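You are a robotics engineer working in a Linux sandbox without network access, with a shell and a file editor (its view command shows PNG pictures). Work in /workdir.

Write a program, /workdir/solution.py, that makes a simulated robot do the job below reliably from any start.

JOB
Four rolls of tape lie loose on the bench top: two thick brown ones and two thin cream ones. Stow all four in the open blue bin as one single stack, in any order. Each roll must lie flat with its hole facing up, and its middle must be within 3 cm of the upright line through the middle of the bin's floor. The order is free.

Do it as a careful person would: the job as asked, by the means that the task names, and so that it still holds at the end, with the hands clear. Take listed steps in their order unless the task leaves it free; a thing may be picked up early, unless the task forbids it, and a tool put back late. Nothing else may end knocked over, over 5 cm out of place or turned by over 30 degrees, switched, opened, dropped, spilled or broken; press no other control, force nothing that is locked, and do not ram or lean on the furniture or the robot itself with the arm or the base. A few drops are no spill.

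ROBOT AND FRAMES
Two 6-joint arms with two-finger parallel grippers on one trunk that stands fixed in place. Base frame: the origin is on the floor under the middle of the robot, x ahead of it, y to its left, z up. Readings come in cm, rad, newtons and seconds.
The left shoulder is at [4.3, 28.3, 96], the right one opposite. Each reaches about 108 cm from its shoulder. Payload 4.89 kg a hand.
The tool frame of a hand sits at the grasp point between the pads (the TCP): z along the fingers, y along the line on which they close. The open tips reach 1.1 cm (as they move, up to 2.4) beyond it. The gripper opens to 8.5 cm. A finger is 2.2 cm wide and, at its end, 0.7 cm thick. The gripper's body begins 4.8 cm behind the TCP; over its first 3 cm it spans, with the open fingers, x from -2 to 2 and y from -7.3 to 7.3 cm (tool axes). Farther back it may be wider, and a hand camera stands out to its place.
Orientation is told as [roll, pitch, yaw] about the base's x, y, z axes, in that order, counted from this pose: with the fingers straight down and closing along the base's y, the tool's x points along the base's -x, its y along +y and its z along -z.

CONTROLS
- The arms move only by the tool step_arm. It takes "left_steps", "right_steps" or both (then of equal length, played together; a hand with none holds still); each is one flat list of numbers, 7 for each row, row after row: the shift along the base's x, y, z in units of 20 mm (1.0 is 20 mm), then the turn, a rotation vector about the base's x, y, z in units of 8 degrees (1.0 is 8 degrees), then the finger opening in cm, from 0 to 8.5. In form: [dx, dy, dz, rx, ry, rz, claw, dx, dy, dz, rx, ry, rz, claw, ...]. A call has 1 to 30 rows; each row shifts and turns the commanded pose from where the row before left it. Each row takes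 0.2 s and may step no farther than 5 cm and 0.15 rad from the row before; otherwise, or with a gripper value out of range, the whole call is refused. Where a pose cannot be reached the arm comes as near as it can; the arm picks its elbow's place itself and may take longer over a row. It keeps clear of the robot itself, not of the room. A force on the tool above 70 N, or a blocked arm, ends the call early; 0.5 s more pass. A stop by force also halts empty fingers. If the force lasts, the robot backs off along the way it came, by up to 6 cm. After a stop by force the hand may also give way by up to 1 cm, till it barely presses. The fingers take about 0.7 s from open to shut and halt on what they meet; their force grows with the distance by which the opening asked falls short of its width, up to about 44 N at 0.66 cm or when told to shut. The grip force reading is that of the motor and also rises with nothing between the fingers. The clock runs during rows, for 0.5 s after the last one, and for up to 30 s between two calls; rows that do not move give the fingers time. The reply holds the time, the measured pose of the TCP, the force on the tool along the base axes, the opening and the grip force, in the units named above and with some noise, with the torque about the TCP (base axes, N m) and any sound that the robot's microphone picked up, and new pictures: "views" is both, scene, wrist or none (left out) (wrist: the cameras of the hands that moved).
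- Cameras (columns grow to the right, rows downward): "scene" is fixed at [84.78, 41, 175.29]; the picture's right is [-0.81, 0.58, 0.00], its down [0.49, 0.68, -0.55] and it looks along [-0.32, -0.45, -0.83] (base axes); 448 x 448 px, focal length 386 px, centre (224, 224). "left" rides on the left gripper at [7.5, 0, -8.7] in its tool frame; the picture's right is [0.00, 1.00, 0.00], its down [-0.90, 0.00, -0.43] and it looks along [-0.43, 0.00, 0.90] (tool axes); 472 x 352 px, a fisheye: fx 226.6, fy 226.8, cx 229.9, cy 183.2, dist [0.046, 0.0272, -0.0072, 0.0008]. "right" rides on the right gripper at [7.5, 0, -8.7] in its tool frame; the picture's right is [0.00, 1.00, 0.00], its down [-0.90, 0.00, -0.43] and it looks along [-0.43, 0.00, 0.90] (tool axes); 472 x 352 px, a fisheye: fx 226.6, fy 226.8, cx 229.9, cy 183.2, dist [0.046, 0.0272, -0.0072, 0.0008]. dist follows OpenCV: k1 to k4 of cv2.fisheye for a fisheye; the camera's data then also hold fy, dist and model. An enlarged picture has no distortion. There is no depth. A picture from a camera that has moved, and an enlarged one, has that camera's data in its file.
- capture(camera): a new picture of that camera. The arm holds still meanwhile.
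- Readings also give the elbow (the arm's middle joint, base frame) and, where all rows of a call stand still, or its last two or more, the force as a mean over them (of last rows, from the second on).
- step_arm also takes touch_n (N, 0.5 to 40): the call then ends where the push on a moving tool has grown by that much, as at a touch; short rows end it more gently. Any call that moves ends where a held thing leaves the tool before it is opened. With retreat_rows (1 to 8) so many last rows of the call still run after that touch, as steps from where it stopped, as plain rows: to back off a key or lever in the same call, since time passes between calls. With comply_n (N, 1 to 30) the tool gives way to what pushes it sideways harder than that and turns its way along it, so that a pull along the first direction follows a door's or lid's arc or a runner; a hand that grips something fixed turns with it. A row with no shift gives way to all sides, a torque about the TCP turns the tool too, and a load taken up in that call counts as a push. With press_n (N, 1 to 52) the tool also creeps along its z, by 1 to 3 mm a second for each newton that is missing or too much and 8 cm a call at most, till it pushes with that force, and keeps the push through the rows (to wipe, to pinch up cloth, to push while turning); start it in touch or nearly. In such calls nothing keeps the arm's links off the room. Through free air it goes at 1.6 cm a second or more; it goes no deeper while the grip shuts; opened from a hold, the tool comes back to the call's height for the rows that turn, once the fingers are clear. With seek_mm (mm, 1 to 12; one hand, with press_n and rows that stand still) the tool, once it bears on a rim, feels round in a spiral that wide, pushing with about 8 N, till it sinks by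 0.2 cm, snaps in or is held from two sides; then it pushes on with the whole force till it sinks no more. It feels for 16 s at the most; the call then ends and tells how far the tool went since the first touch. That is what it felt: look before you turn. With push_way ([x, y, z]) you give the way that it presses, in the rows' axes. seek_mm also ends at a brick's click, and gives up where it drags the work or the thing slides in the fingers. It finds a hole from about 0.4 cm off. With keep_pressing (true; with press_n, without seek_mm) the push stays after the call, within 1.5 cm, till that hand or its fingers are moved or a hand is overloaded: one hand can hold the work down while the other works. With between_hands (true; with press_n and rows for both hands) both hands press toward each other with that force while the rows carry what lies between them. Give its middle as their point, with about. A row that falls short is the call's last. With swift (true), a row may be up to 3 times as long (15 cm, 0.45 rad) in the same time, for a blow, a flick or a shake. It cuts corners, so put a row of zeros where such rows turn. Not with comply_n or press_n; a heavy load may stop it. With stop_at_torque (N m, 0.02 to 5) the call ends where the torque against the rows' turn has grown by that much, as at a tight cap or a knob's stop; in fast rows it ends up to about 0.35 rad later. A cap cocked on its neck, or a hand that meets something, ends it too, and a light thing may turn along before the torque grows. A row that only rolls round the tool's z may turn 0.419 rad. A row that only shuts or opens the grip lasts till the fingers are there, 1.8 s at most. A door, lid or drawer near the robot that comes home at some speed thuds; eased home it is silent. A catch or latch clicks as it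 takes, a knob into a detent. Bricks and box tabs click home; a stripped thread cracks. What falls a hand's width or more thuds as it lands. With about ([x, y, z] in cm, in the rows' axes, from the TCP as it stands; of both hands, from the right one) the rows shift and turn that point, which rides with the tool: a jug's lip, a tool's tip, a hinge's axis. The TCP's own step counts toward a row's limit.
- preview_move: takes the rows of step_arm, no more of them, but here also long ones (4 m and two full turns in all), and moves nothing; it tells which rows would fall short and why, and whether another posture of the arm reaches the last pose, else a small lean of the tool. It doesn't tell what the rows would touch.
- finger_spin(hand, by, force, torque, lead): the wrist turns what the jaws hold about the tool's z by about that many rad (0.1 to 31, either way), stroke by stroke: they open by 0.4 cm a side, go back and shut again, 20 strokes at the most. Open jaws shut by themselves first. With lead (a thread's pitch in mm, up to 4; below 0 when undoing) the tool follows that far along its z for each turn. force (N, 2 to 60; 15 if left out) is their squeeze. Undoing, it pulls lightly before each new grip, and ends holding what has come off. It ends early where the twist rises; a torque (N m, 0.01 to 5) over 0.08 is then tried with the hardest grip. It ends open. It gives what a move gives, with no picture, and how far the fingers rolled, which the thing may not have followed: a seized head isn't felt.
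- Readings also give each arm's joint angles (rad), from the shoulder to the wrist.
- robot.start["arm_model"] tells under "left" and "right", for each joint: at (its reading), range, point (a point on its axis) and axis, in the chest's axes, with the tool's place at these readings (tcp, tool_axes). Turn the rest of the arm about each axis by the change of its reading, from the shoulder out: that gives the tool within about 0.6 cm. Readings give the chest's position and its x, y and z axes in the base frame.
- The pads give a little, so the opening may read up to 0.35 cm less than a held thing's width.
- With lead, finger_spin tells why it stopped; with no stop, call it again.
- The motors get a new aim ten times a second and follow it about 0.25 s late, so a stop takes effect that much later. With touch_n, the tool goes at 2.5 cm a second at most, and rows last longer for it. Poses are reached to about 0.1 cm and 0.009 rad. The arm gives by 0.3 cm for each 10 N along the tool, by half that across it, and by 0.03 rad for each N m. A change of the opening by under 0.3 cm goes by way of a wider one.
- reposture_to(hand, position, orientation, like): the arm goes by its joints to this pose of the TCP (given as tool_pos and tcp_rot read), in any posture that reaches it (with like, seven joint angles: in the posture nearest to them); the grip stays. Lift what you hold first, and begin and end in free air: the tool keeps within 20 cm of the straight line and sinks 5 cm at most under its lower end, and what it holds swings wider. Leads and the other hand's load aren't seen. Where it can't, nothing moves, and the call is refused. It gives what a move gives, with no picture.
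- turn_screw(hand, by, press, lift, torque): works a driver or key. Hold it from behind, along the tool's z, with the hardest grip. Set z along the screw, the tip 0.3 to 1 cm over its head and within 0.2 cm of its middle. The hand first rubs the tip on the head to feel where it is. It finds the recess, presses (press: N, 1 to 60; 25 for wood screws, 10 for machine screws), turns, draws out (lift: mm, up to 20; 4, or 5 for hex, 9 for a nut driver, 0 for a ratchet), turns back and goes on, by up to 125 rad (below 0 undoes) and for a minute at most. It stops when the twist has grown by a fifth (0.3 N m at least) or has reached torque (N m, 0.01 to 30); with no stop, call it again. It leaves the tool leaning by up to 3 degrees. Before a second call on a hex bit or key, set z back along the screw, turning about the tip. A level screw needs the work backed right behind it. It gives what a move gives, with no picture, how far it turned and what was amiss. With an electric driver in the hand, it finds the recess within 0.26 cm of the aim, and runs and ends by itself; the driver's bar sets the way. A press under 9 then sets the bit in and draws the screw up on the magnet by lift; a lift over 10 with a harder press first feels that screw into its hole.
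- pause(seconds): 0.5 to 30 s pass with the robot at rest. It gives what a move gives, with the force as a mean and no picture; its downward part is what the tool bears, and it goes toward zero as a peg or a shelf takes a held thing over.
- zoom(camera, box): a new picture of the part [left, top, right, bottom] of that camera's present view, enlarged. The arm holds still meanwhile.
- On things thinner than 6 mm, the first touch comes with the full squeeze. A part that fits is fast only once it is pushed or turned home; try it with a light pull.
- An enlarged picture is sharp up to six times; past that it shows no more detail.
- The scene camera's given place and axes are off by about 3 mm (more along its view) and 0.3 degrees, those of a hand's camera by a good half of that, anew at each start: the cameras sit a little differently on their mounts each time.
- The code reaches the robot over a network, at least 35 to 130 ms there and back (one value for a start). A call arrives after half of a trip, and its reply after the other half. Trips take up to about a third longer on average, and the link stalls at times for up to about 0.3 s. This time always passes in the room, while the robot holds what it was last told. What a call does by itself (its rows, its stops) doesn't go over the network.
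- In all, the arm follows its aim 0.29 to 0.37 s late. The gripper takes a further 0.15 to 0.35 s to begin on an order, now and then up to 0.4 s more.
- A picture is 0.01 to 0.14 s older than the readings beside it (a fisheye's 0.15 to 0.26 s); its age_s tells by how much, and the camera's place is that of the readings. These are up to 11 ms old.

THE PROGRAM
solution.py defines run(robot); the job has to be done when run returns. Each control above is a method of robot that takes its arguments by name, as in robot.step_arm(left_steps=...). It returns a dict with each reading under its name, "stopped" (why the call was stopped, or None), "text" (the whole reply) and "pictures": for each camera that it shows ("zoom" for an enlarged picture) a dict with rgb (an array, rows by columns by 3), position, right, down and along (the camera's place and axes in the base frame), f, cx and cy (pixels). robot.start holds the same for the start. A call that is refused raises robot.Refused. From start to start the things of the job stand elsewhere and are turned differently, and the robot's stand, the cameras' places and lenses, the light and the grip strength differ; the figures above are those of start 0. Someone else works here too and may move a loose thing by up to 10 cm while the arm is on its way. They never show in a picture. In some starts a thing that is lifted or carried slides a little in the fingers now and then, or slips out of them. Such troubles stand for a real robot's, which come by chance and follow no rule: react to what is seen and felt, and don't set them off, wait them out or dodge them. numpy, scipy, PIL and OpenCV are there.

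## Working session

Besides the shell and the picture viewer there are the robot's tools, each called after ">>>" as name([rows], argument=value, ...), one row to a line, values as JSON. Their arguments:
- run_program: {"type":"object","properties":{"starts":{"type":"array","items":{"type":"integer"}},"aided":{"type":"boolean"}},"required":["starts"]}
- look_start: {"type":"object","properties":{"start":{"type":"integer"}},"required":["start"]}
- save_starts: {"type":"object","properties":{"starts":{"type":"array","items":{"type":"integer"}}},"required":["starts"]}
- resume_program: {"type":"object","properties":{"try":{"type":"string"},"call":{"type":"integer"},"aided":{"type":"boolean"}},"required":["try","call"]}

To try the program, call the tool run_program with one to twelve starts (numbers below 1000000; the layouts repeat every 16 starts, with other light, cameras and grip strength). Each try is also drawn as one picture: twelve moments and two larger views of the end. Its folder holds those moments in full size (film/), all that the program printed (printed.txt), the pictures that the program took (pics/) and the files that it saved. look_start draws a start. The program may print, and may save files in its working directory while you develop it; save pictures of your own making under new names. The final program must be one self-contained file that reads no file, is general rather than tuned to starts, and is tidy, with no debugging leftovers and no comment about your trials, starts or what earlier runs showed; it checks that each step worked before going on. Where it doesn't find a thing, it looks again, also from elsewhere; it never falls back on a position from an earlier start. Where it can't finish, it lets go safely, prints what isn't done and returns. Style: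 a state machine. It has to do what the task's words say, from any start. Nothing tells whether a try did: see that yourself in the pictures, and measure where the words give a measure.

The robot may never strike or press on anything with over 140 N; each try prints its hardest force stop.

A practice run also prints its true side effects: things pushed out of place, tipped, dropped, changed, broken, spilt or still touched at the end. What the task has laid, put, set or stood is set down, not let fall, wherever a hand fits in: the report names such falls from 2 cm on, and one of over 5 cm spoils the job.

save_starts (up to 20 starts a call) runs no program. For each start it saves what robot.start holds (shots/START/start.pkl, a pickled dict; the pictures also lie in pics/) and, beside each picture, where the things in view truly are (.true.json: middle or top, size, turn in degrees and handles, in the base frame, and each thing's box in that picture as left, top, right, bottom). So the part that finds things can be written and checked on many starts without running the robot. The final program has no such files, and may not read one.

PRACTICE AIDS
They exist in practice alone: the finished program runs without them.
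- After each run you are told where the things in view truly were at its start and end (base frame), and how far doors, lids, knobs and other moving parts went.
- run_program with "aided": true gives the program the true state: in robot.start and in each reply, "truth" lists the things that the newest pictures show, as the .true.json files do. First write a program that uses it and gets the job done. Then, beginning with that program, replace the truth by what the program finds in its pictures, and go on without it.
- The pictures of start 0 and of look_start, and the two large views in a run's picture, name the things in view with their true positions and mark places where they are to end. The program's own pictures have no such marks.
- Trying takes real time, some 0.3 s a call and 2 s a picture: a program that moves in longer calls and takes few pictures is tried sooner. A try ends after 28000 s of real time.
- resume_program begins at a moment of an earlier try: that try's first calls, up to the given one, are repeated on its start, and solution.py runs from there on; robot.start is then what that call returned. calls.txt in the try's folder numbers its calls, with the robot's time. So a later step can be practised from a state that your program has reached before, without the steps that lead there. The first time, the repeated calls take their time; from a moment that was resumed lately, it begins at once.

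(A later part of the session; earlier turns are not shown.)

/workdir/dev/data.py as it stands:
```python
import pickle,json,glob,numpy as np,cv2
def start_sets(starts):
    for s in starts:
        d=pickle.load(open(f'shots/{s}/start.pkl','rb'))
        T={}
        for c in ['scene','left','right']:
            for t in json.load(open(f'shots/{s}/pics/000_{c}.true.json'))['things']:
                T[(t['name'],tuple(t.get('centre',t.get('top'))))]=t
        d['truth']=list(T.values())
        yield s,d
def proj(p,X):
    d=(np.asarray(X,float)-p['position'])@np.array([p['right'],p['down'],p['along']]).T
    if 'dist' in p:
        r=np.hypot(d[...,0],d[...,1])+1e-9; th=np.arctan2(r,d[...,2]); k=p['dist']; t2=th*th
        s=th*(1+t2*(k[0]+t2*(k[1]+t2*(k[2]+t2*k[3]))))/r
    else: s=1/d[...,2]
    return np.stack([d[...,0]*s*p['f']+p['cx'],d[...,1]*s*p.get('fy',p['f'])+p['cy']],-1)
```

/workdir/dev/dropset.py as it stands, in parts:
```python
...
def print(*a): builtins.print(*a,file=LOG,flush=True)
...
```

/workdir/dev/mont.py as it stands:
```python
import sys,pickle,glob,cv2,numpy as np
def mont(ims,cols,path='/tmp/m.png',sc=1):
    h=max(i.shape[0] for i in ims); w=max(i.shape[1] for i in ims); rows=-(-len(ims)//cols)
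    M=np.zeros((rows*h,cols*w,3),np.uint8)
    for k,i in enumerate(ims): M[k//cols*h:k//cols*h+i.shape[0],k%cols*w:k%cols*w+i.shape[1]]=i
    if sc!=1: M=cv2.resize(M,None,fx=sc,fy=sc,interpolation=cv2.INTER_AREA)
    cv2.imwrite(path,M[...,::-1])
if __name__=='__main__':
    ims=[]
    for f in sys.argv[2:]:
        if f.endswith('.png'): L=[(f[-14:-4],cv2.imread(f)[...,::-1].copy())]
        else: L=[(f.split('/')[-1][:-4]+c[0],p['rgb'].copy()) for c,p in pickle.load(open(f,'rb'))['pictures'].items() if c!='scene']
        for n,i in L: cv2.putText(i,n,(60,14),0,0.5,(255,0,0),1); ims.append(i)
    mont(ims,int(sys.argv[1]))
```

>>> run_program(starts=[16,17,18,20,7,8,9,10,11,13,14,15], aided=true)

```text
start 16: the program ran to its end; ended at 109 s after 50 calls; force stops 0; side effects: none; picture: runs/005_start16/film.png
truly, at the start (base frame, cm): packing tape roll middle [59.4, 22.8, 92.4], turned -97.0 degrees; blue bin top [71.3, -4.1, 90.4], turned 128.0 degrees; packing tape roll middle [60.4, -31.9, 92.4], turned 73.0 degrees; clear tape roll middle [78.5, -30.4, 91.0], turned -95.0 degrees; clear tape roll middle [73.1, 21.7, 91.0], turned 6.0 degrees; marker pen middle [67.8, -55.0, 90.9], turned -20.0 degrees; parts bin middle [71.3, -4.1, 96.2], turned 128.0 degrees; right dispatch bench drawer middle [74.6, -27.9, 77.8], slid to 0.0 (shut 0.0, open 41.5)
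truly, at the end (base frame, cm): packing tape roll middle [71.3, -4.0, 92.8], turned -126.0 degrees; packing tape roll middle [71.3, -4.2, 97.6], turned 41.0 degrees; clear tape roll middle [71.2, -4.3, 101.0], turned -109.0 degrees; clear tape roll middle [72.2, 1.2, 103.2], turned -9.0 degrees; kitchen scale tare button middle [66.2, 44.5, 91.9], slid to -0.0 (shut 0.0, open 0.2); parts bin middle [71.3, -4.1, 96.2], turned 128.0 degrees; kitchen scale middle [74.8, 50.0, 90.9], turned -90.0 degrees; marker pen middle [67.8, -55.0, 90.9], turned -20.0 degrees
truly, parts that move: right dispatch bench drawer slides from 0 (shut) to 415 (open) mm: 0 at the start, 0 to 0 on the way, 0 at the end; kitchen scale tare button slides from 0 (shut) to 2 (open) mm: -0 at the start, -0 to -0 on the way, -0 at the end; stapler arm turns from 0 (shut) to 9 (open) degrees: -0 at the start, -0 to -0 on the way, -0 at the end

start 17: the program ran to its end; ended at 64 s after 29 calls; force stops 0; side effects: none; picture: runs/005_start17/film.png
truly, at the start (base frame, cm): packing tape roll middle [66.6, 37.5, 92.4], turned 19.0 degrees; packing tape roll middle [60.6, -29.0, 92.4], turned 11.0 degrees; clear tape roll middle [98.0, -36.0, 91.0], turned -64.0 degrees; clear tape roll middle [90.9, 30.0, 91.0], turned -38.0 degrees; parts bin middle [76.3, -5.2, 96.2], turned -72.0 degrees; kitchen scale tare button middle [66.2, 49.5, 91.9], slid to -0.0 (shut 0.0, open 0.2); marker pen middle [67.8, -50.0, 90.9], turned -20.0 degrees; right dispatch bench drawer middle [74.6, -22.9, 77.8], slid to 0.0 (shut 0.0, open 41.5)
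truly, at the end (base frame, cm): packing tape roll middle [76.3, -5.2, 92.8], turned -56.0 degrees; blue bin top [76.3, -5.2, 90.4], turned -72.0 degrees; packing tape roll middle [65.8, -23.7, 92.4], turned 11.0 degrees; clear tape roll middle [98.0, -36.0, 91.0], turned -64.0 degrees; clear tape roll middle [90.9, 30.0, 91.0], turned -38.0 degrees; parts bin middle [76.3, -5.2, 96.2], turned -72.0 degrees; kitchen scale tare button middle [66.2, 49.5, 91.9], slid to -0.0 (shut 0.0, open 0.2); marker pen middle [67.8, -50.0, 90.9], turned -20.0 degrees
truly, parts that move: kitchen scale tare button slides from 0 (shut) to 2 (open) mm: -0 at the start, -0 to -0 on the way, -0 at the end; right dispatch bench drawer slides from 0 (shut) to 415 (open) mm: 0 at the start, 0 to 0 on the way, 0 at the end; stapler arm turns from 0 (shut) to 9 (open) degrees: -0 at the start, -0 to -0 on the way, -0 at the end

start 18: the program ran to its end; ended at 30 s after 17 calls; force stops 0; side effects: none; picture: runs/005_start18/film.png
truly, at the start (base frame, cm): packing tape roll middle [66.5, 33.1, 92.4], turned 174.0 degrees; blue bin top [70.1, -4.9, 90.4], turned 162.0 degrees; packing tape roll middle [75.5, -35.3, 92.4], turned -84.0 degrees; clear tape roll middle [102.9, -27.8, 91.0], turned -144.0 degrees; clear tape roll middle [66.5, 16.2, 91.0], turned 15.0 degrees; kitchen scale tare button middle [66.2, 49.5, 91.9], slid to -0.0 (shut 0.0, open 0.2); parts bin middle [70.1, -4.9, 96.2], turned 162.0 degrees; marker pen middle [67.8, -50.0, 90.9], turned -20.0 degrees; kitchen scale middle [74.8, 55.0, 90.9], turned -90.0 degrees
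truly, at the end (base frame, cm): packing tape roll middle [66.2, 32.6, 92.4], turned 174.0 degrees; blue bin top [70.1, -4.9, 90.4], turned 162.0 degrees; packing tape roll middle [75.5, -35.3, 92.4], turned -84.0 degrees; clear tape roll middle [102.9, -27.8, 91.0], turned -144.0 degrees; clear tape roll middle [66.5, 16.2, 91.0], turned 15.0 degrees; parts bin middle [70.1, -4.9, 96.2], turned 162.0 degrees; kitchen scale tare button middle [66.2, 49.5, 91.9], slid to -0.0 (shut 0.0, open 0.2); marker pen middle [67.8, -50.0, 90.9], turned -20.0 degrees
truly, parts that move: kitchen scale tare button slides from 0 (shut) to 2 (open) mm: -0 at the start, -0 to -0 on the way, -0 at the end

start 20: the program ran to its end; ended at 37 s after 17 calls; force stops 0; side effects: brown tape was dropped, not set down; picture: runs/005_start20/film.png
truly, at the start (base frame, cm): packing tape roll middle [60.1, 25.1, 92.4], turned -66.0 degrees; blue bin top [66.7, -2.6, 90.4], turned -123.0 degrees; packing tape roll middle [64.9, -26.9, 92.4], turned 119.0 degrees; clear tape roll middle [97.2, -26.7, 91.0], turned -171.0 degrees; clear tape roll middle [79.7, 28.8, 91.0], turned -69.0 degrees; parts bin middle [66.7, -2.6, 96.2], turned -123.0 degrees; kitchen scale tare button middle [66.2, 44.5, 91.9], slid to -0.0 (shut 0.0, open 0.2); right dispatch bench drawer middle [74.6, -27.9, 77.8], slid to 0.0 (shut 0.0, open 41.5)
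truly, at the end (base frame, cm): packing tape roll middle [63.9, 1.1, 92.8], turned 144.0 degrees; blue bin top [66.7, -2.6, 90.4], turned -123.0 degrees; packing tape roll middle [64.9, -26.9, 92.4], turned 119.0 degrees; clear tape roll middle [97.2, -26.7, 91.0], turned -171.0 degrees; clear tape roll middle [79.7, 28.8, 91.0], turned -69.0 degrees; kitchen scale tare button middle [66.2, 44.5, 91.9], slid to -0.0 (shut 0.0, open 0.2); parts bin middle [66.7, -2.6, 96.2], turned -123.0 degrees; kitchen scale middle [74.8, 50.0, 90.9], turned -90.0 degrees; marker pen middle [67.8, -55.0, 90.9], turned -20.0 degrees
truly, parts that move: kitchen scale tare button slides from 0 (shut) to 2 (open) mm: -0 at the start, -0 to -0 on the way, -0 at the end; right dispatch bench drawer slides from 0 (shut) to 415 (open) mm: 0 at the start, 0 to 0 on the way, 0 at the end

start 7: the program ran to its end; ended at 67 s after 29 calls; force stops 1, the hardest at 70 N; side effects: none; picture: runs/005_start7/film.png
truly, at the start (base frame, cm): packing tape roll middle [62.8, 29.2, 92.4], turned -88.0 degrees; blue bin top [76.7, -14.8, 90.4], turned -111.0 degrees; packing tape roll middle [59.5, -41.1, 92.4], turned 9.0 degrees; clear tape roll middle [81.6, -37.3, 91.0], turned 93.0 degrees; clear tape roll middle [64.3, 10.8, 91.0], turned 121.0 degrees; parts bin middle [76.7, -14.8, 96.2], turned -111.0 degrees; kitchen scale tare button middle [66.2, 39.5, 91.9], slid to -0.0 (shut 0.0, open 0.2)
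truly, at the end (base frame, cm): packing tape roll middle [71.0, 27.0, 92.4], turned -76.0 degrees; blue bin top [76.7, -14.8, 90.4], turned -111.0 degrees; packing tape roll middle [70.9, -13.2, 92.8], turned 69.0 degrees; clear tape roll middle [81.6, -37.3, 91.0], turned 93.0 degrees; clear tape roll middle [64.3, 10.8, 91.0], turned 121.0 degrees; parts bin middle [76.7, -14.8, 96.2], turned -111.0 degrees; kitchen scale tare button middle [66.2, 39.5, 91.9], slid to -0.0 (shut 0.0, open 0.2); kitchen scale middle [74.8, 45.0, 90.9], turned -90.0 degrees
truly, parts that move: kitchen scale tare button slides from 0 (shut) to 2 (open) mm: -0 at the start, -0 to -0 on the way, -0 at the end; stapler arm turns from 0 (shut) to 9 (open) degrees: -0 at the start, -0 to -0 on the way, -0 at the end

start 8: the program ran to its end; ended at 97 s after 37 calls; force stops 0; side effects: none; picture: runs/005_start8/film.png
truly, at the start (base frame, cm): packing tape roll middle [64.0, 28.0, 92.4], turned 161.0 degrees; packing tape roll middle [64.2, -38.6, 92.4], turned 50.0 degrees; clear tape roll middle [92.1, -38.6, 91.0], turned 103.0 degrees; clear tape roll middle [80.5, 12.2, 91.0], turned 54.0 degrees; parts bin middle [72.4, -20.1, 96.2], turned 99.0 degrees; marker pen middle [67.8, -60.0, 90.9], turned -20.0 degrees; right dispatch bench drawer middle [74.6, -32.9, 77.8], slid to 0.0 (shut 0.0, open 41.5)
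truly, at the end (base frame, cm): packing tape roll middle [64.0, 28.0, 92.4], turned 161.0 degrees; packing tape roll middle [72.6, -19.9, 92.8], turned 138.0 degrees; clear tape roll middle [72.4, -20.3, 96.2], turned -122.0 degrees; clear tape roll middle [72.3, -19.9, 98.1], turned -18.0 degrees; parts bin middle [72.4, -20.1, 96.2], turned 99.0 degrees; kitchen scale tare button middle [66.2, 39.5, 91.9], slid to -0.0 (shut 0.0, open 0.2); kitchen scale middle [74.8, 45.0, 90.9], turned -90.0 degrees
truly, parts that move: right dispatch bench drawer slides from 0 (shut) to 415 (open) mm: 0 at the start, 0 to 0 on the way, 0 at the end; kitchen scale tare button slides from 0 (shut) to 2 (open) mm: -0 at the start, -0 to -0 on the way, -0 at the end; stapler arm turns from 0 (shut) to 9 (open) degrees: -0 at the start, -0 to -0 on the way, -0 at the end

start 9: the program ran to its end; ended at 30 s after 17 calls; force stops 0; side effects: brown tape was dropped, not set down; picture: runs/005_start9/film.png
truly, at the start (base frame, cm): packing tape roll middle [76.0, 33.5, 92.4], turned -101.0 degrees; packing tape roll middle [66.1, -38.2, 92.4], turned -86.0 degrees; clear tape roll middle [84.4, -30.2, 91.0], turned 78.0 degrees; clear tape roll middle [79.6, 16.1, 91.0], turned -136.0 degrees; kitchen scale tare button middle [66.2, 44.5, 91.9], slid to -0.0 (shut 0.0, open 0.2); parts bin middle [77.8, -4.2, 96.2], turned -87.0 degrees; kitchen scale middle [74.8, 50.0, 90.9], turned -90.0 degrees
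truly, at the end (base frame, cm): packing tape roll middle [73.8, -5.3, 92.8], turned 178.0 degrees; blue bin top [77.8, -4.2, 90.4], turned -87.0 degrees; packing tape roll middle [66.1, -38.2, 92.4], turned -86.0 degrees; clear tape roll middle [84.4, -30.2, 91.0], turned 78.0 degrees; clear tape roll middle [79.6, 16.1, 91.0], turned -136.0 degrees; kitchen scale tare button middle [66.2, 44.5, 91.9], slid to -0.0 (shut 0.0, open 0.2); parts bin middle [77.8, -4.2, 96.2], turned -87.0 degrees; kitchen scale middle [74.8, 50.0, 90.9], turned -90.0 degrees; marker pen middle [67.8, -55.0, 90.9], turned -20.0 degrees
truly, parts that move: kitchen scale tare button slides from 0 (shut) to 2 (open) mm: -0 at the start, -0 to -0 on the way, -0 at the end

start 10: the program ran to its end; ended at 115 s after 50 calls; force stops 0; side effects: spare tape tipped; spare tape was dropped, not set down; picture: runs/005_start10/film.png
truly, at the start (base frame, cm): packing tape roll middle [60.8, 25.1, 92.4], turned -92.0 degrees; blue bin top [73.8, 1.3, 90.4], turned -174.0 degrees; packing tape roll middle [65.3, -33.0, 92.4], turned 84.0 degrees; clear tape roll middle [101.4, -24.5, 91.0], turned -102.0 degrees; clear tape roll middle [84.7, 22.8, 91.0], turned 105.0 degrees; parts bin middle [73.8, 1.3, 96.2], turned -174.0 degrees; kitchen scale tare button middle [66.2, 44.5, 91.9], slid to -0.0 (shut 0.0, open 0.2); kitchen scale middle [74.8, 50.0, 90.9], turned -90.0 degrees; left dispatch bench drawer middle [74.6, 37.9, 77.8], slid to 0.0 (shut 0.0, open 41.5); marker pen middle [67.8, -55.0, 90.9], turned -20.0 degrees
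truly, at the end (base frame, cm): packing tape roll middle [73.8, 1.5, 92.8], turned -59.0 degrees; packing tape roll middle [73.7, 1.4, 97.6], turned 114.0 degrees; clear tape roll middle [73.5, 1.2, 101.0], turned -83.0 degrees; clear tape roll middle [74.7, 10.8, 95.4], turned -119.0 degrees; kitchen scale tare button middle [66.2, 44.5, 91.9], slid to -0.0 (shut 0.0, open 0.2); parts bin middle [73.8, 1.3, 96.2], turned -174.0 degrees; kitchen scale middle [74.8, 50.0, 90.9], turned -90.0 degrees; marker pen middle [67.8, -55.0, 90.9], turned -20.0 degrees
truly, parts that move: kitchen scale tare button slides from 0 (shut) to 2 (open) mm: -0 at the start, -0 to -0 on the way, -0 at the end; left dispatch bench drawer slides from 0 (shut) to 415 (open) mm: 0 at the start, 0 to 0 on the way, 0 at the end; stapler arm turns from 0 (shut) to 9 (open) degrees: -0 at the start, -0 to -0 on the way, -0 at the end

start 11: the program ran to its end; ended at 90 s after 39 calls; force stops 0; side effects: none; picture: runs/005_start11/film.png
truly, at the start (base frame, cm): packing tape roll middle [63.8, 23.1, 92.4], turned 180.0 degrees; packing tape roll middle [77.8, -33.6, 92.4], turned -121.0 degrees; clear tape roll middle [81.0, -19.7, 91.0], turned -180.0 degrees; clear tape roll middle [89.3, 24.5, 91.0], turned 104.0 degrees; kitchen scale tare button middle [66.2, 44.5, 91.9], slid to -0.0 (shut 0.0, open 0.2); parts bin middle [78.3, -1.3, 96.2], turned 103.0 degrees; kitchen scale middle [74.8, 50.0, 90.9], turned -90.0 degrees
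truly, at the end (base frame, cm): packing tape roll middle [78.2, -1.0, 92.8], turned 118.0 degrees; packing tape roll middle [78.0, -1.2, 97.6], turned -47.0 degrees; clear tape roll middle [78.2, -3.7, 102.0], turned 137.0 degrees; clear tape roll middle [89.3, 24.5, 91.0], turned 104.0 degrees; kitchen scale tare button middle [66.2, 44.5, 91.9], slid to -0.0 (shut 0.0, open 0.2); parts bin middle [78.3, -1.3, 96.2], turned 103.0 degrees; kitchen scale middle [74.8, 50.0, 90.9], turned -90.0 degrees; marker pen middle [67.8, -55.0, 90.9], turned -20.0 degrees
truly, parts that move: kitchen scale tare button slides from 0 (shut) to 2 (open) mm: -0 at the start, -0 to -0 on the way, -0 at the end; stapler arm turns from 0 (shut) to 9 (open) degrees: -0 at the start, -0 to -0 on the way, -0 at the end

start 13: the program ran to its end; ended at 64 s after 29 calls; force stops 0; side effects: brown tape tipped; picture: runs/005_start13/film.png
truly, at the start (base frame, cm): packing tape roll middle [69.0, 22.0, 92.4], turned 148.0 degrees; blue bin top [75.0, -2.6, 90.4], turned -97.0 degrees; packing tape roll middle [69.7, -22.6, 92.4], turned -55.0 degrees; clear tape roll middle [98.8, -37.4, 91.0], turned 106.0 degrees; clear tape roll middle [94.2, 16.1, 91.0], turned -108.0 degrees; parts bin middle [75.0, -2.6, 96.2], turned -97.0 degrees; kitchen scale tare button middle [66.2, 39.5, 91.9], slid to -0.0 (shut 0.0, open 0.2); kitchen scale middle [74.8, 45.0, 90.9], turned -90.0 degrees
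truly, at the end (base frame, cm): packing tape roll middle [75.0, -2.5, 92.8], turned 86.0 degrees; blue bin top [75.0, -2.4, 90.4], turned -97.0 degrees; packing tape roll middle [71.3, -4.7, 100.8], turned 2.0 degrees; clear tape roll middle [98.8, -37.4, 91.0], turned 106.0 degrees; clear tape roll middle [94.2, 16.1, 91.0], turned -108.0 degrees; kitchen scale tare button middle [66.2, 39.5, 91.9], slid to -0.0 (shut 0.0, open 0.2); kitchen scale middle [74.8, 45.0, 90.9], turned -90.0 degrees; parts bin middle [75.0, -2.4, 96.2], turned -97.0 degrees
truly, parts that move: kitchen scale tare button slides from 0 (shut) to 2 (open) mm: -0 at the start, -0 to -0 on the way, -0 at the end

start 14: the program ran to its end; ended at 94 s after 40 calls; force stops 0; side effects: spare tape was dropped, not set down; picture: runs/005_start14/film.png
truly, at the start (base frame, cm): packing tape roll middle [71.8, 12.7, 92.4], turned 154.0 degrees; packing tape roll middle [77.3, -24.8, 92.4], turned 105.0 degrees; clear tape roll middle [81.7, -41.0, 91.0], turned 133.0 degrees; clear tape roll middle [91.3, 19.2, 91.0], turned 5.0 degrees; kitchen scale tare button middle [71.2, 44.5, 91.9], slid to -0.0 (shut 0.0, open 0.2); parts bin middle [76.6, -5.2, 96.2], turned -78.0 degrees; kitchen scale middle [79.8, 50.0, 90.9], turned -90.0 degrees; left dispatch bench drawer middle [79.6, 37.9, 77.8], slid to 0.0 (shut 0.0, open 41.5)
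truly, at the end (base frame, cm): packing tape roll middle [76.3, -5.3, 92.8], turned 106.0 degrees; packing tape roll middle [70.7, -29.0, 92.4], turned 107.0 degrees; clear tape roll middle [77.5, -6.9, 96.2], turned -155.0 degrees; clear tape roll middle [91.3, 19.2, 91.0], turned 5.0 degrees; kitchen scale tare button middle [71.2, 44.5, 91.9], slid to -0.0 (shut 0.0, open 0.2); parts bin middle [76.6, -5.2, 96.2], turned -78.0 degrees; kitchen scale middle [79.8, 50.0, 90.9], turned -90.0 degrees; marker pen middle [72.8, -55.0, 90.9], turned -20.0 degrees
truly, parts that move: kitchen scale tare button slides from 0 (shut) to 2 (open) mm: -0 at the start, -0 to -0 on the way, -0 at the end; left dispatch bench drawer slides from 0 (shut) to 415 (open) mm: 0 at the start, 0 to 0 on the way, 0 at the end; stapler arm turns from 0 (shut) to 9 (open) degrees: -0 at the start, -0 to -0 on the way, -0 at the end

start 15: the program ran to its end; ended at 89 s after 39 calls; force stops 0; side effects: none; picture: runs/005_start15/film.png
truly, at the start (base frame, cm): packing tape roll middle [68.4, 4.7, 92.4], turned -86.0 degrees; blue bin top [77.5, -14.0, 90.4], turned -115.0 degrees; packing tape roll middle [60.5, -34.3, 92.4], turned 65.0 degrees; clear tape roll middle [79.3, -35.3, 91.0], turned 104.0 degrees; clear tape roll middle [90.5, 19.1, 91.0], turned 4.0 degrees; parts bin middle [77.5, -14.0, 96.2], turned -115.0 degrees; kitchen scale tare button middle [66.2, 39.5, 91.9], slid to -0.0 (shut 0.0, open 0.2); marker pen middle [67.8, -60.0, 90.9], turned -20.0 degrees
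truly, at the end (base frame, cm): packing tape roll middle [77.2, -13.5, 92.8], turned 42.0 degrees; packing tape roll middle [77.5, -13.9, 97.6], turned 109.0 degrees; clear tape roll middle [76.2, -16.8, 102.1], turned 139.0 degrees; clear tape roll middle [90.5, 19.1, 91.0], turned 4.0 degrees; kitchen scale tare button middle [66.2, 39.5, 91.9], slid to -0.0 (shut 0.0, open 0.2); parts bin middle [77.5, -14.0, 96.2], turned -116.0 degrees; kitchen scale middle [74.8, 45.0, 90.9], turned -90.0 degrees
truly, parts that move: kitchen scale tare button slides from 0 (shut) to 2 (open) mm: -0 at the start, -0 to -0 on the way, -0 at the end; stapler arm turns from 0 (shut) to 9 (open) degrees: -0 at the start, -0 to -0 on the way, -0 at the end
```

```bash
cd /workdir; for d in runs/005_*; do echo == $d; grep -E "NO PLAN|MOVED|left the|DROPPED|^END|70 N|overload" $d/log.txt | cut -c1-200 | sed 's/; the commanded.*//; s/err \[[^]]*\]//; s/F \[.*\] stopped/stopped/'; grep "in hand" $d/log.txt | grep -E "tilt ([3-9]|1[0-9]) " | cut -c1-60; done; python3 dev/mont.py 4 $(for s in 16 10 11 13 15 7 20 9; do ls runs/005_start$s/*insp.pkl | sed -n 2p; done)
```

```text
== runs/005_start10
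DROPPED 3 [1.  5.7 0. ]
END [73.8         1.3        -4.60766923] [(4.8, [73.8, 1.5, 92.8], 0), (4.8, [73.7, 1.4, 97.6], 0), (1.9, [73.5, 1.2, 101.0], 0), (1.9, [74.7, 10.8, 95.4], 120)]
== runs/005_start11
DROPPED 2 [ 0.3 -2.9  0. ]
END [78.3       -1.3        0.2268928] [(4.8, [78.2, -1.0, 92.8], 0), (4.8, [78.0, -1.2, 97.6], 0), (1.9, [78.2, -3.7, 102.0], 18), (1.9, [89.3, 24.5, 91.0], 0)]
== runs/005_start13
MOVED LATE [3.9 2.4 0. ]
DROPPED 1 [-1.6 -8.   0. ]
END [75.        -2.3       -3.2637657] [(4.8, [75.0, -2.5, 92.8], 0), (4.8, [71.3, -4.7, 100.8], 52), (1.9, [98.8, -37.4, 91.0], 0), (1.9, [94.2, 16.1, 91.0], 0)]
== runs/005_start14
MOVED LATE [-3.9 -2.4  0. ]
lift   r t47.2  w 0.0 27.9 stopped in row 3 (right hand): the held thing left the tool
DROPPED 2 [ 0.9 -7.9  0. ]
END [76.6        -5.2        -2.93215314] [(4.8, [76.3, -5.3, 92.8], 0), (4.8, [70.7, -29.0, 92.4], 0), (1.9, [77.5, -6.9, 96.2], 0), (1.9, [91.3, 19.2, 91.0], 0)]
== runs/005_start15
DROPPED 2 [-1.8 -4.5  0. ]
END [ 77.5        -14.          -3.57792497] [(4.8, [77.2, -13.5, 92.8], 0), (4.8, [77.5, -13.9, 97.6], 0), (1.9, [76.2, -16.8, 102.1], 19), (1.9, [90.5, 19.1, 91.0], 0)]
== runs/005_start16
DROPPED 3 [1.1 6.4 0. ]
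END [71.3        -4.1         0.66322512] [(4.8, [71.3, -4.0, 92.8], 0), (4.8, [71.3, -4.2, 97.6], 0), (1.9, [71.2, -4.3, 101.0], 0), (1.9, [72.2, 1.2, 103.2], 4)]
== runs/005_start17
MOVED LATE [3.2 4.5 0. ]
DROPPED 1 [-0.4 -4.3  0. ]
END [76.3        -5.2        -2.82743339] [(4.8, [76.3, -5.2, 92.8], 0), (4.8, [65.8, -23.7, 92.4], 0), (1.9, [98.0, -36.0, 91.0], 0), (1.9, [90.9, 30.0, 91.0], 0)]
== runs/005_start18
lift   l t14.8  w 0.02 18.6 stopped in row 8 (left hand): the held thing left the tool
DROPPED 0 [-2.4  9.3  0. ]
END [70.1        -4.9         1.25663706] [(4.8, [66.2, 32.6, 92.4], 0), (4.8, [75.5, -35.3, 92.4], 0), (1.9, [102.9, -27.8, 91.0], 0), (1.9, [66.5, 16.2, 91.0], 0)]
== runs/005_start20
DROPPED 0 [-0.2  0.9  0. ]
END [66.7        -2.6        -3.71755131] [(4.8, [63.9, 1.1, 92.8], 0), (4.8, [64.9, -26.9, 92.4], 0), (1.9, [97.2, -26.7, 91.0], 0), (1.9, [79.7, 28.8, 91.0], 0)]
== runs/005_start7
MOVED LATE [ 5.  -1.6  0. ]
shut   l t13.7  w 0.02 28.7 stopped in row 1 (left hand): the force on the tool passed its limit at 70 N (the readings are from after the
DROPPED 1 [-0.6 -2.7  0. ]
END [ 76.7       -14.8        -3.5081118] [(4.8, [71.0, 27.0, 92.4], 0), (4.8, [70.9, -13.2, 92.8], 0), (1.9, [81.6, -37.3, 91.0], 0), (1.9, [64.3, 10.8, 91.0], 0)]
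== runs/005_start8
NO PLAN
== runs/005_start9
DROPPED 0 [-0.9  1.6  0. ]
END [77.8        -4.2        -3.08923278] [(4.8, [73.8, -5.3, 92.8], 0), (4.8, [66.1, -38.2, 92.4], 0), (1.9, [84.4, -30.2, 91.0], 0), (1.9, [79.6, 16.1, 91.0], 0)]
```

View /tmp/m.png

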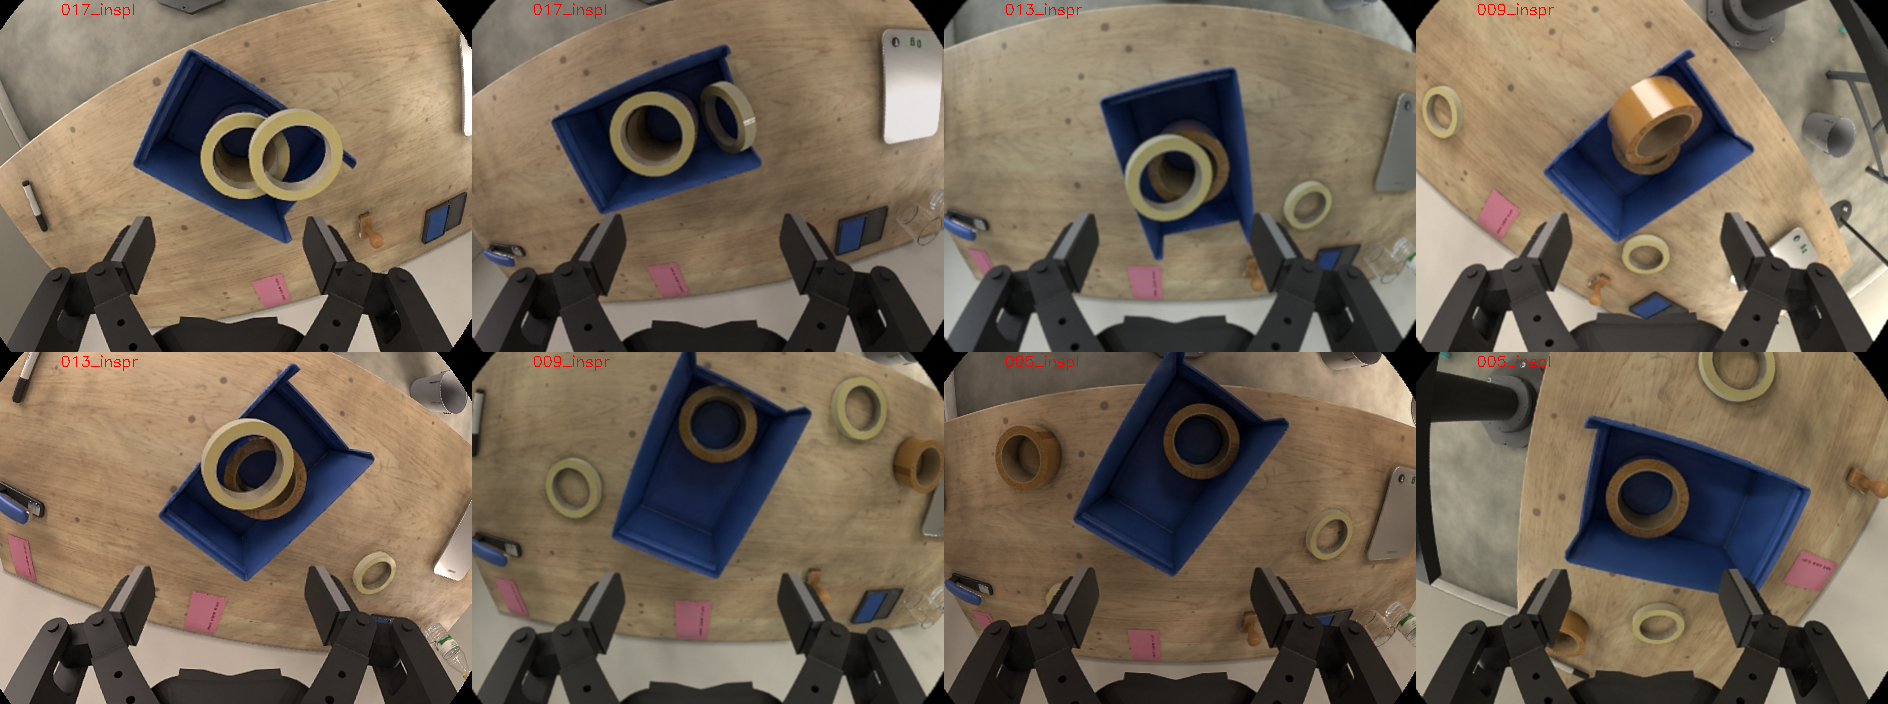

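```bash
cd /workdir; grep -A3 "MOVED LATE" runs/005_start7/log.txt | cut -c1-170; cat > dev/col2.py <<'EOF'
import sys; sys.path.insert(0,'dev')
from data import *
S={}
def ref_of(p,L):
    g=np.stack(np.meshgrid(np.arange(58,110,1.5),np.arange(-45,45,1.5),[90]),-1).reshape(-1,3); u=proj(p,g).astype(int)
    ok=(u>=0).all(1)&(u[:,0]<L.shape[1])&(u[:,1]<L.shape[0]); B=L[u[ok,1],u[ok,0]]; B=B[(B[:,0]-B[:,2]>0.12)&(B[:,1]>4)]
    return np.median(B,0),B
fs=sorted(glob.glob('runs/00[345]*/*_survey.pkl'))+sorted(glob.glob('runs/005*/*_end.pkl'))
refs=[]
for f in fs:
    d=pickle.load(open(f,'rb'))
    for cam,p in d['pictures'].items():
        L=np.log(cv2.GaussianBlur(p['rgb'].astype(np.float32),(0,0),0.7)+4); ref,B=ref_of(p,L); refs.append([ref[1],ref[0]-ref[1],ref[1]-ref[2]])
        S.setdefault('bench',[]).append(B[::10]-ref)
        def add(n,X):
            u=np.round(proj(p,X)).astype(int); ok=(u>=0).all(1)&(u[:,0]<L.shape[1])&(u[:,1]<(L.shape[0] if cam=='scene' else 205))
            S.setdefault(n,[]).append(L[u[ok,1],u[ok,0]]-ref)
        if cam!='scene':
            S.setdefault('finger',[]).append(L[300:340:4,110:135:4].reshape(-1,3)-ref); S.setdefault('floor',[]).append(L[30:40:4,150:330:8].reshape(-1,3)-ref)
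        for t in d['truth']:
            if 'tape' in t['name'] and t['tilt']==0:
                c=np.array(t['centre']); h=t['size'][2]; k=('brown' if h>3 else 'cream')+('_in' if c[2]>90.2+h/2 else '')
                if '_in' in k and any('tape' in o['name'] and o['centre'][2]>c[2]+.5 for o in d['truth']): continue
                if np.linalg.norm(c-p['position'])>60 and cam!='scene': continue
                a=np.linspace(0,6.28,40); e=np.c_[np.cos(a),np.sin(a),0*a]; v=p['position']-c; v/=np.linalg.norm(v)
                add(k+' face',c+4.6*e+[0,0,h/2]); add(k+' outer',(c+5.2*e+[0,0,h*.1])[e@v>.4]); add(k+' inner',(c+3.8*e+[0,0,h*.15])[e@v<-.4])
            if t['name']=='blue bin' and cam=='scene' and 'survey' in f:
                add('bin',np.array(t['top'])+np.random.uniform([-5,-5,1],[5,5,9],(60,3)))
print('ref l,a,b',np.round(np.percentile(refs,[0,50,100],axis=0),2).tolist())
for k in sorted(S):
    X=np.vstack(S[k]); 
    if len(X)==0: continue
    F=np.c_[X[:,1],X[:,0]-X[:,1],X[:,1]-X[:,2]]; q=np.percentile(F,[3,20,50,80,97],axis=0)
    print(f'{k:15s}{len(X):6d} l',np.round(q[:,0],2),'a',np.round(q[:,1],2),'b',np.round(q[:,2],2))
EOF
python3 dev/col2.py
```

```text
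MOVED LATE [ 5.  -1.6  0. ]
pre    l t10.4 err [-0.   -0.09 -0.14] w 4.06 0.1 F [0.6, -0.4, 0.4] [0.02, -0.01, -0.01]  
down   l t12.3 err [0.04 0.   2.13] w 4.06 0.5 F [-0.4, 0.2, 0.1] [0.0, 0.0, -0.05] stopped in row 7 (left hand): the force on the tool changed by as much as was asked; t
shut   l t13.7 err [ 0.08 -0.03  0.46] w 0.02 28.7 F [0.6, 0.6, -0.1] [0.02, -0.01, -0.04] stopped in row 1 (left hand): the force on the tool passed its limit at 70 N (t
ref l,a,b [[4.49, 0.07, 0.2], [4.81, 0.16, 0.26], [5.09, 0.24, 0.32]]
bench           14612 l [-0.51 -0.14  0.    0.12  0.25] a [-0.08 -0.02 -0.    0.01  0.12] b [-0.13 -0.02  0.    0.02  0.16]
bin              1140 l [-1.86 -1.46 -1.19 -0.86 -0.5 ] a [-0.78 -0.63 -0.51 -0.42 -0.33] b [-1.04 -0.93 -0.84 -0.72 -0.63]
brown face       3692 l [-0.86 -0.31 -0.25 -0.18  0.27] a [-0.13  0.09  0.14  0.16  0.19] b [-0.21  0.14  0.26  0.33  0.42]
brown inner       549 l [-1.02 -0.87 -0.69 -0.4  -0.18] a [-0.13  0.04  0.08  0.11  0.14] b [-0.22  0.07  0.13  0.21  0.27]
brown outer       578 l [-1.1  -0.7  -0.49 -0.2  -0.01] a [-0.53  0.12  0.16  0.18  0.22] b [-0.8   0.22  0.34  0.41  0.48]
brown_in face     480 l [-1.19 -0.77 -0.62 -0.44 -0.34] a [-0.43 -0.35  0.07  0.12  0.16] b [-0.7  -0.65  0.03  0.18  0.28]
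brown_in inner    138 l [-1.35 -1.16 -0.79 -0.63 -0.4 ] a [-0.39 -0.01  0.02  0.04  0.06] b [-0.67 -0.03  0.    0.03  0.08]
brown_in outer    135 l [-2.32 -1.47 -0.7  -0.47  0.15] a [-0.44 -0.41 -0.34 -0.11  0.15] b [-0.75 -0.69 -0.64 -0.41  0.09]
cream face       3138 l [-0.29  0.07  0.16  0.2   0.29] a [-0.09 -0.08 -0.07 -0.05 -0.  ] b [0.01 0.08 0.12 0.16 0.19]
cream inner       634 l [-0.87 -0.56 -0.29 -0.    0.21] a [-0.09 -0.07 -0.06 -0.04 -0.01] b [-0.08 -0.05  0.01  0.06  0.12]
cream outer       748 l [-0.29 -0.14  0.08  0.22  0.3 ] a [-0.11 -0.1  -0.08 -0.07 -0.05] b [-0.08 -0.03 -0.    0.07  0.13]
cream_in face     320 l [-1.63 -0.34  0.01  0.13  0.21] a [-0.39 -0.1  -0.08 -0.07 -0.05] b [-0.68 -0.02  0.09  0.14  0.18]
cream_in inner     95 l [-0.79 -0.46 -0.21  0.07  0.16] a [-0.09 -0.08 -0.07 -0.06 -0.04] b [-0.1  -0.09 -0.07 -0.03  0.12]
cream_in outer     87 l [-0.66 -0.64  0.12  0.18  0.24] a [-0.44 -0.39 -0.1  -0.09 -0.07] b [-0.7  -0.66 -0.06  0.    0.16]
finger           4340 l [-1.45 -0.92 -0.82 -0.66  0.33] a [-0.15 -0.13 -0.12 -0.11 -0.08] b [-0.25 -0.23 -0.21 -0.19 -0.16]
floor            4278 l [-0.38 -0.16  0.03  0.15  0.34] a [-0.13 -0.11 -0.09 -0.    0.02] b [-0.17 -0.15 -0.13 -0.01  0.02]
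```

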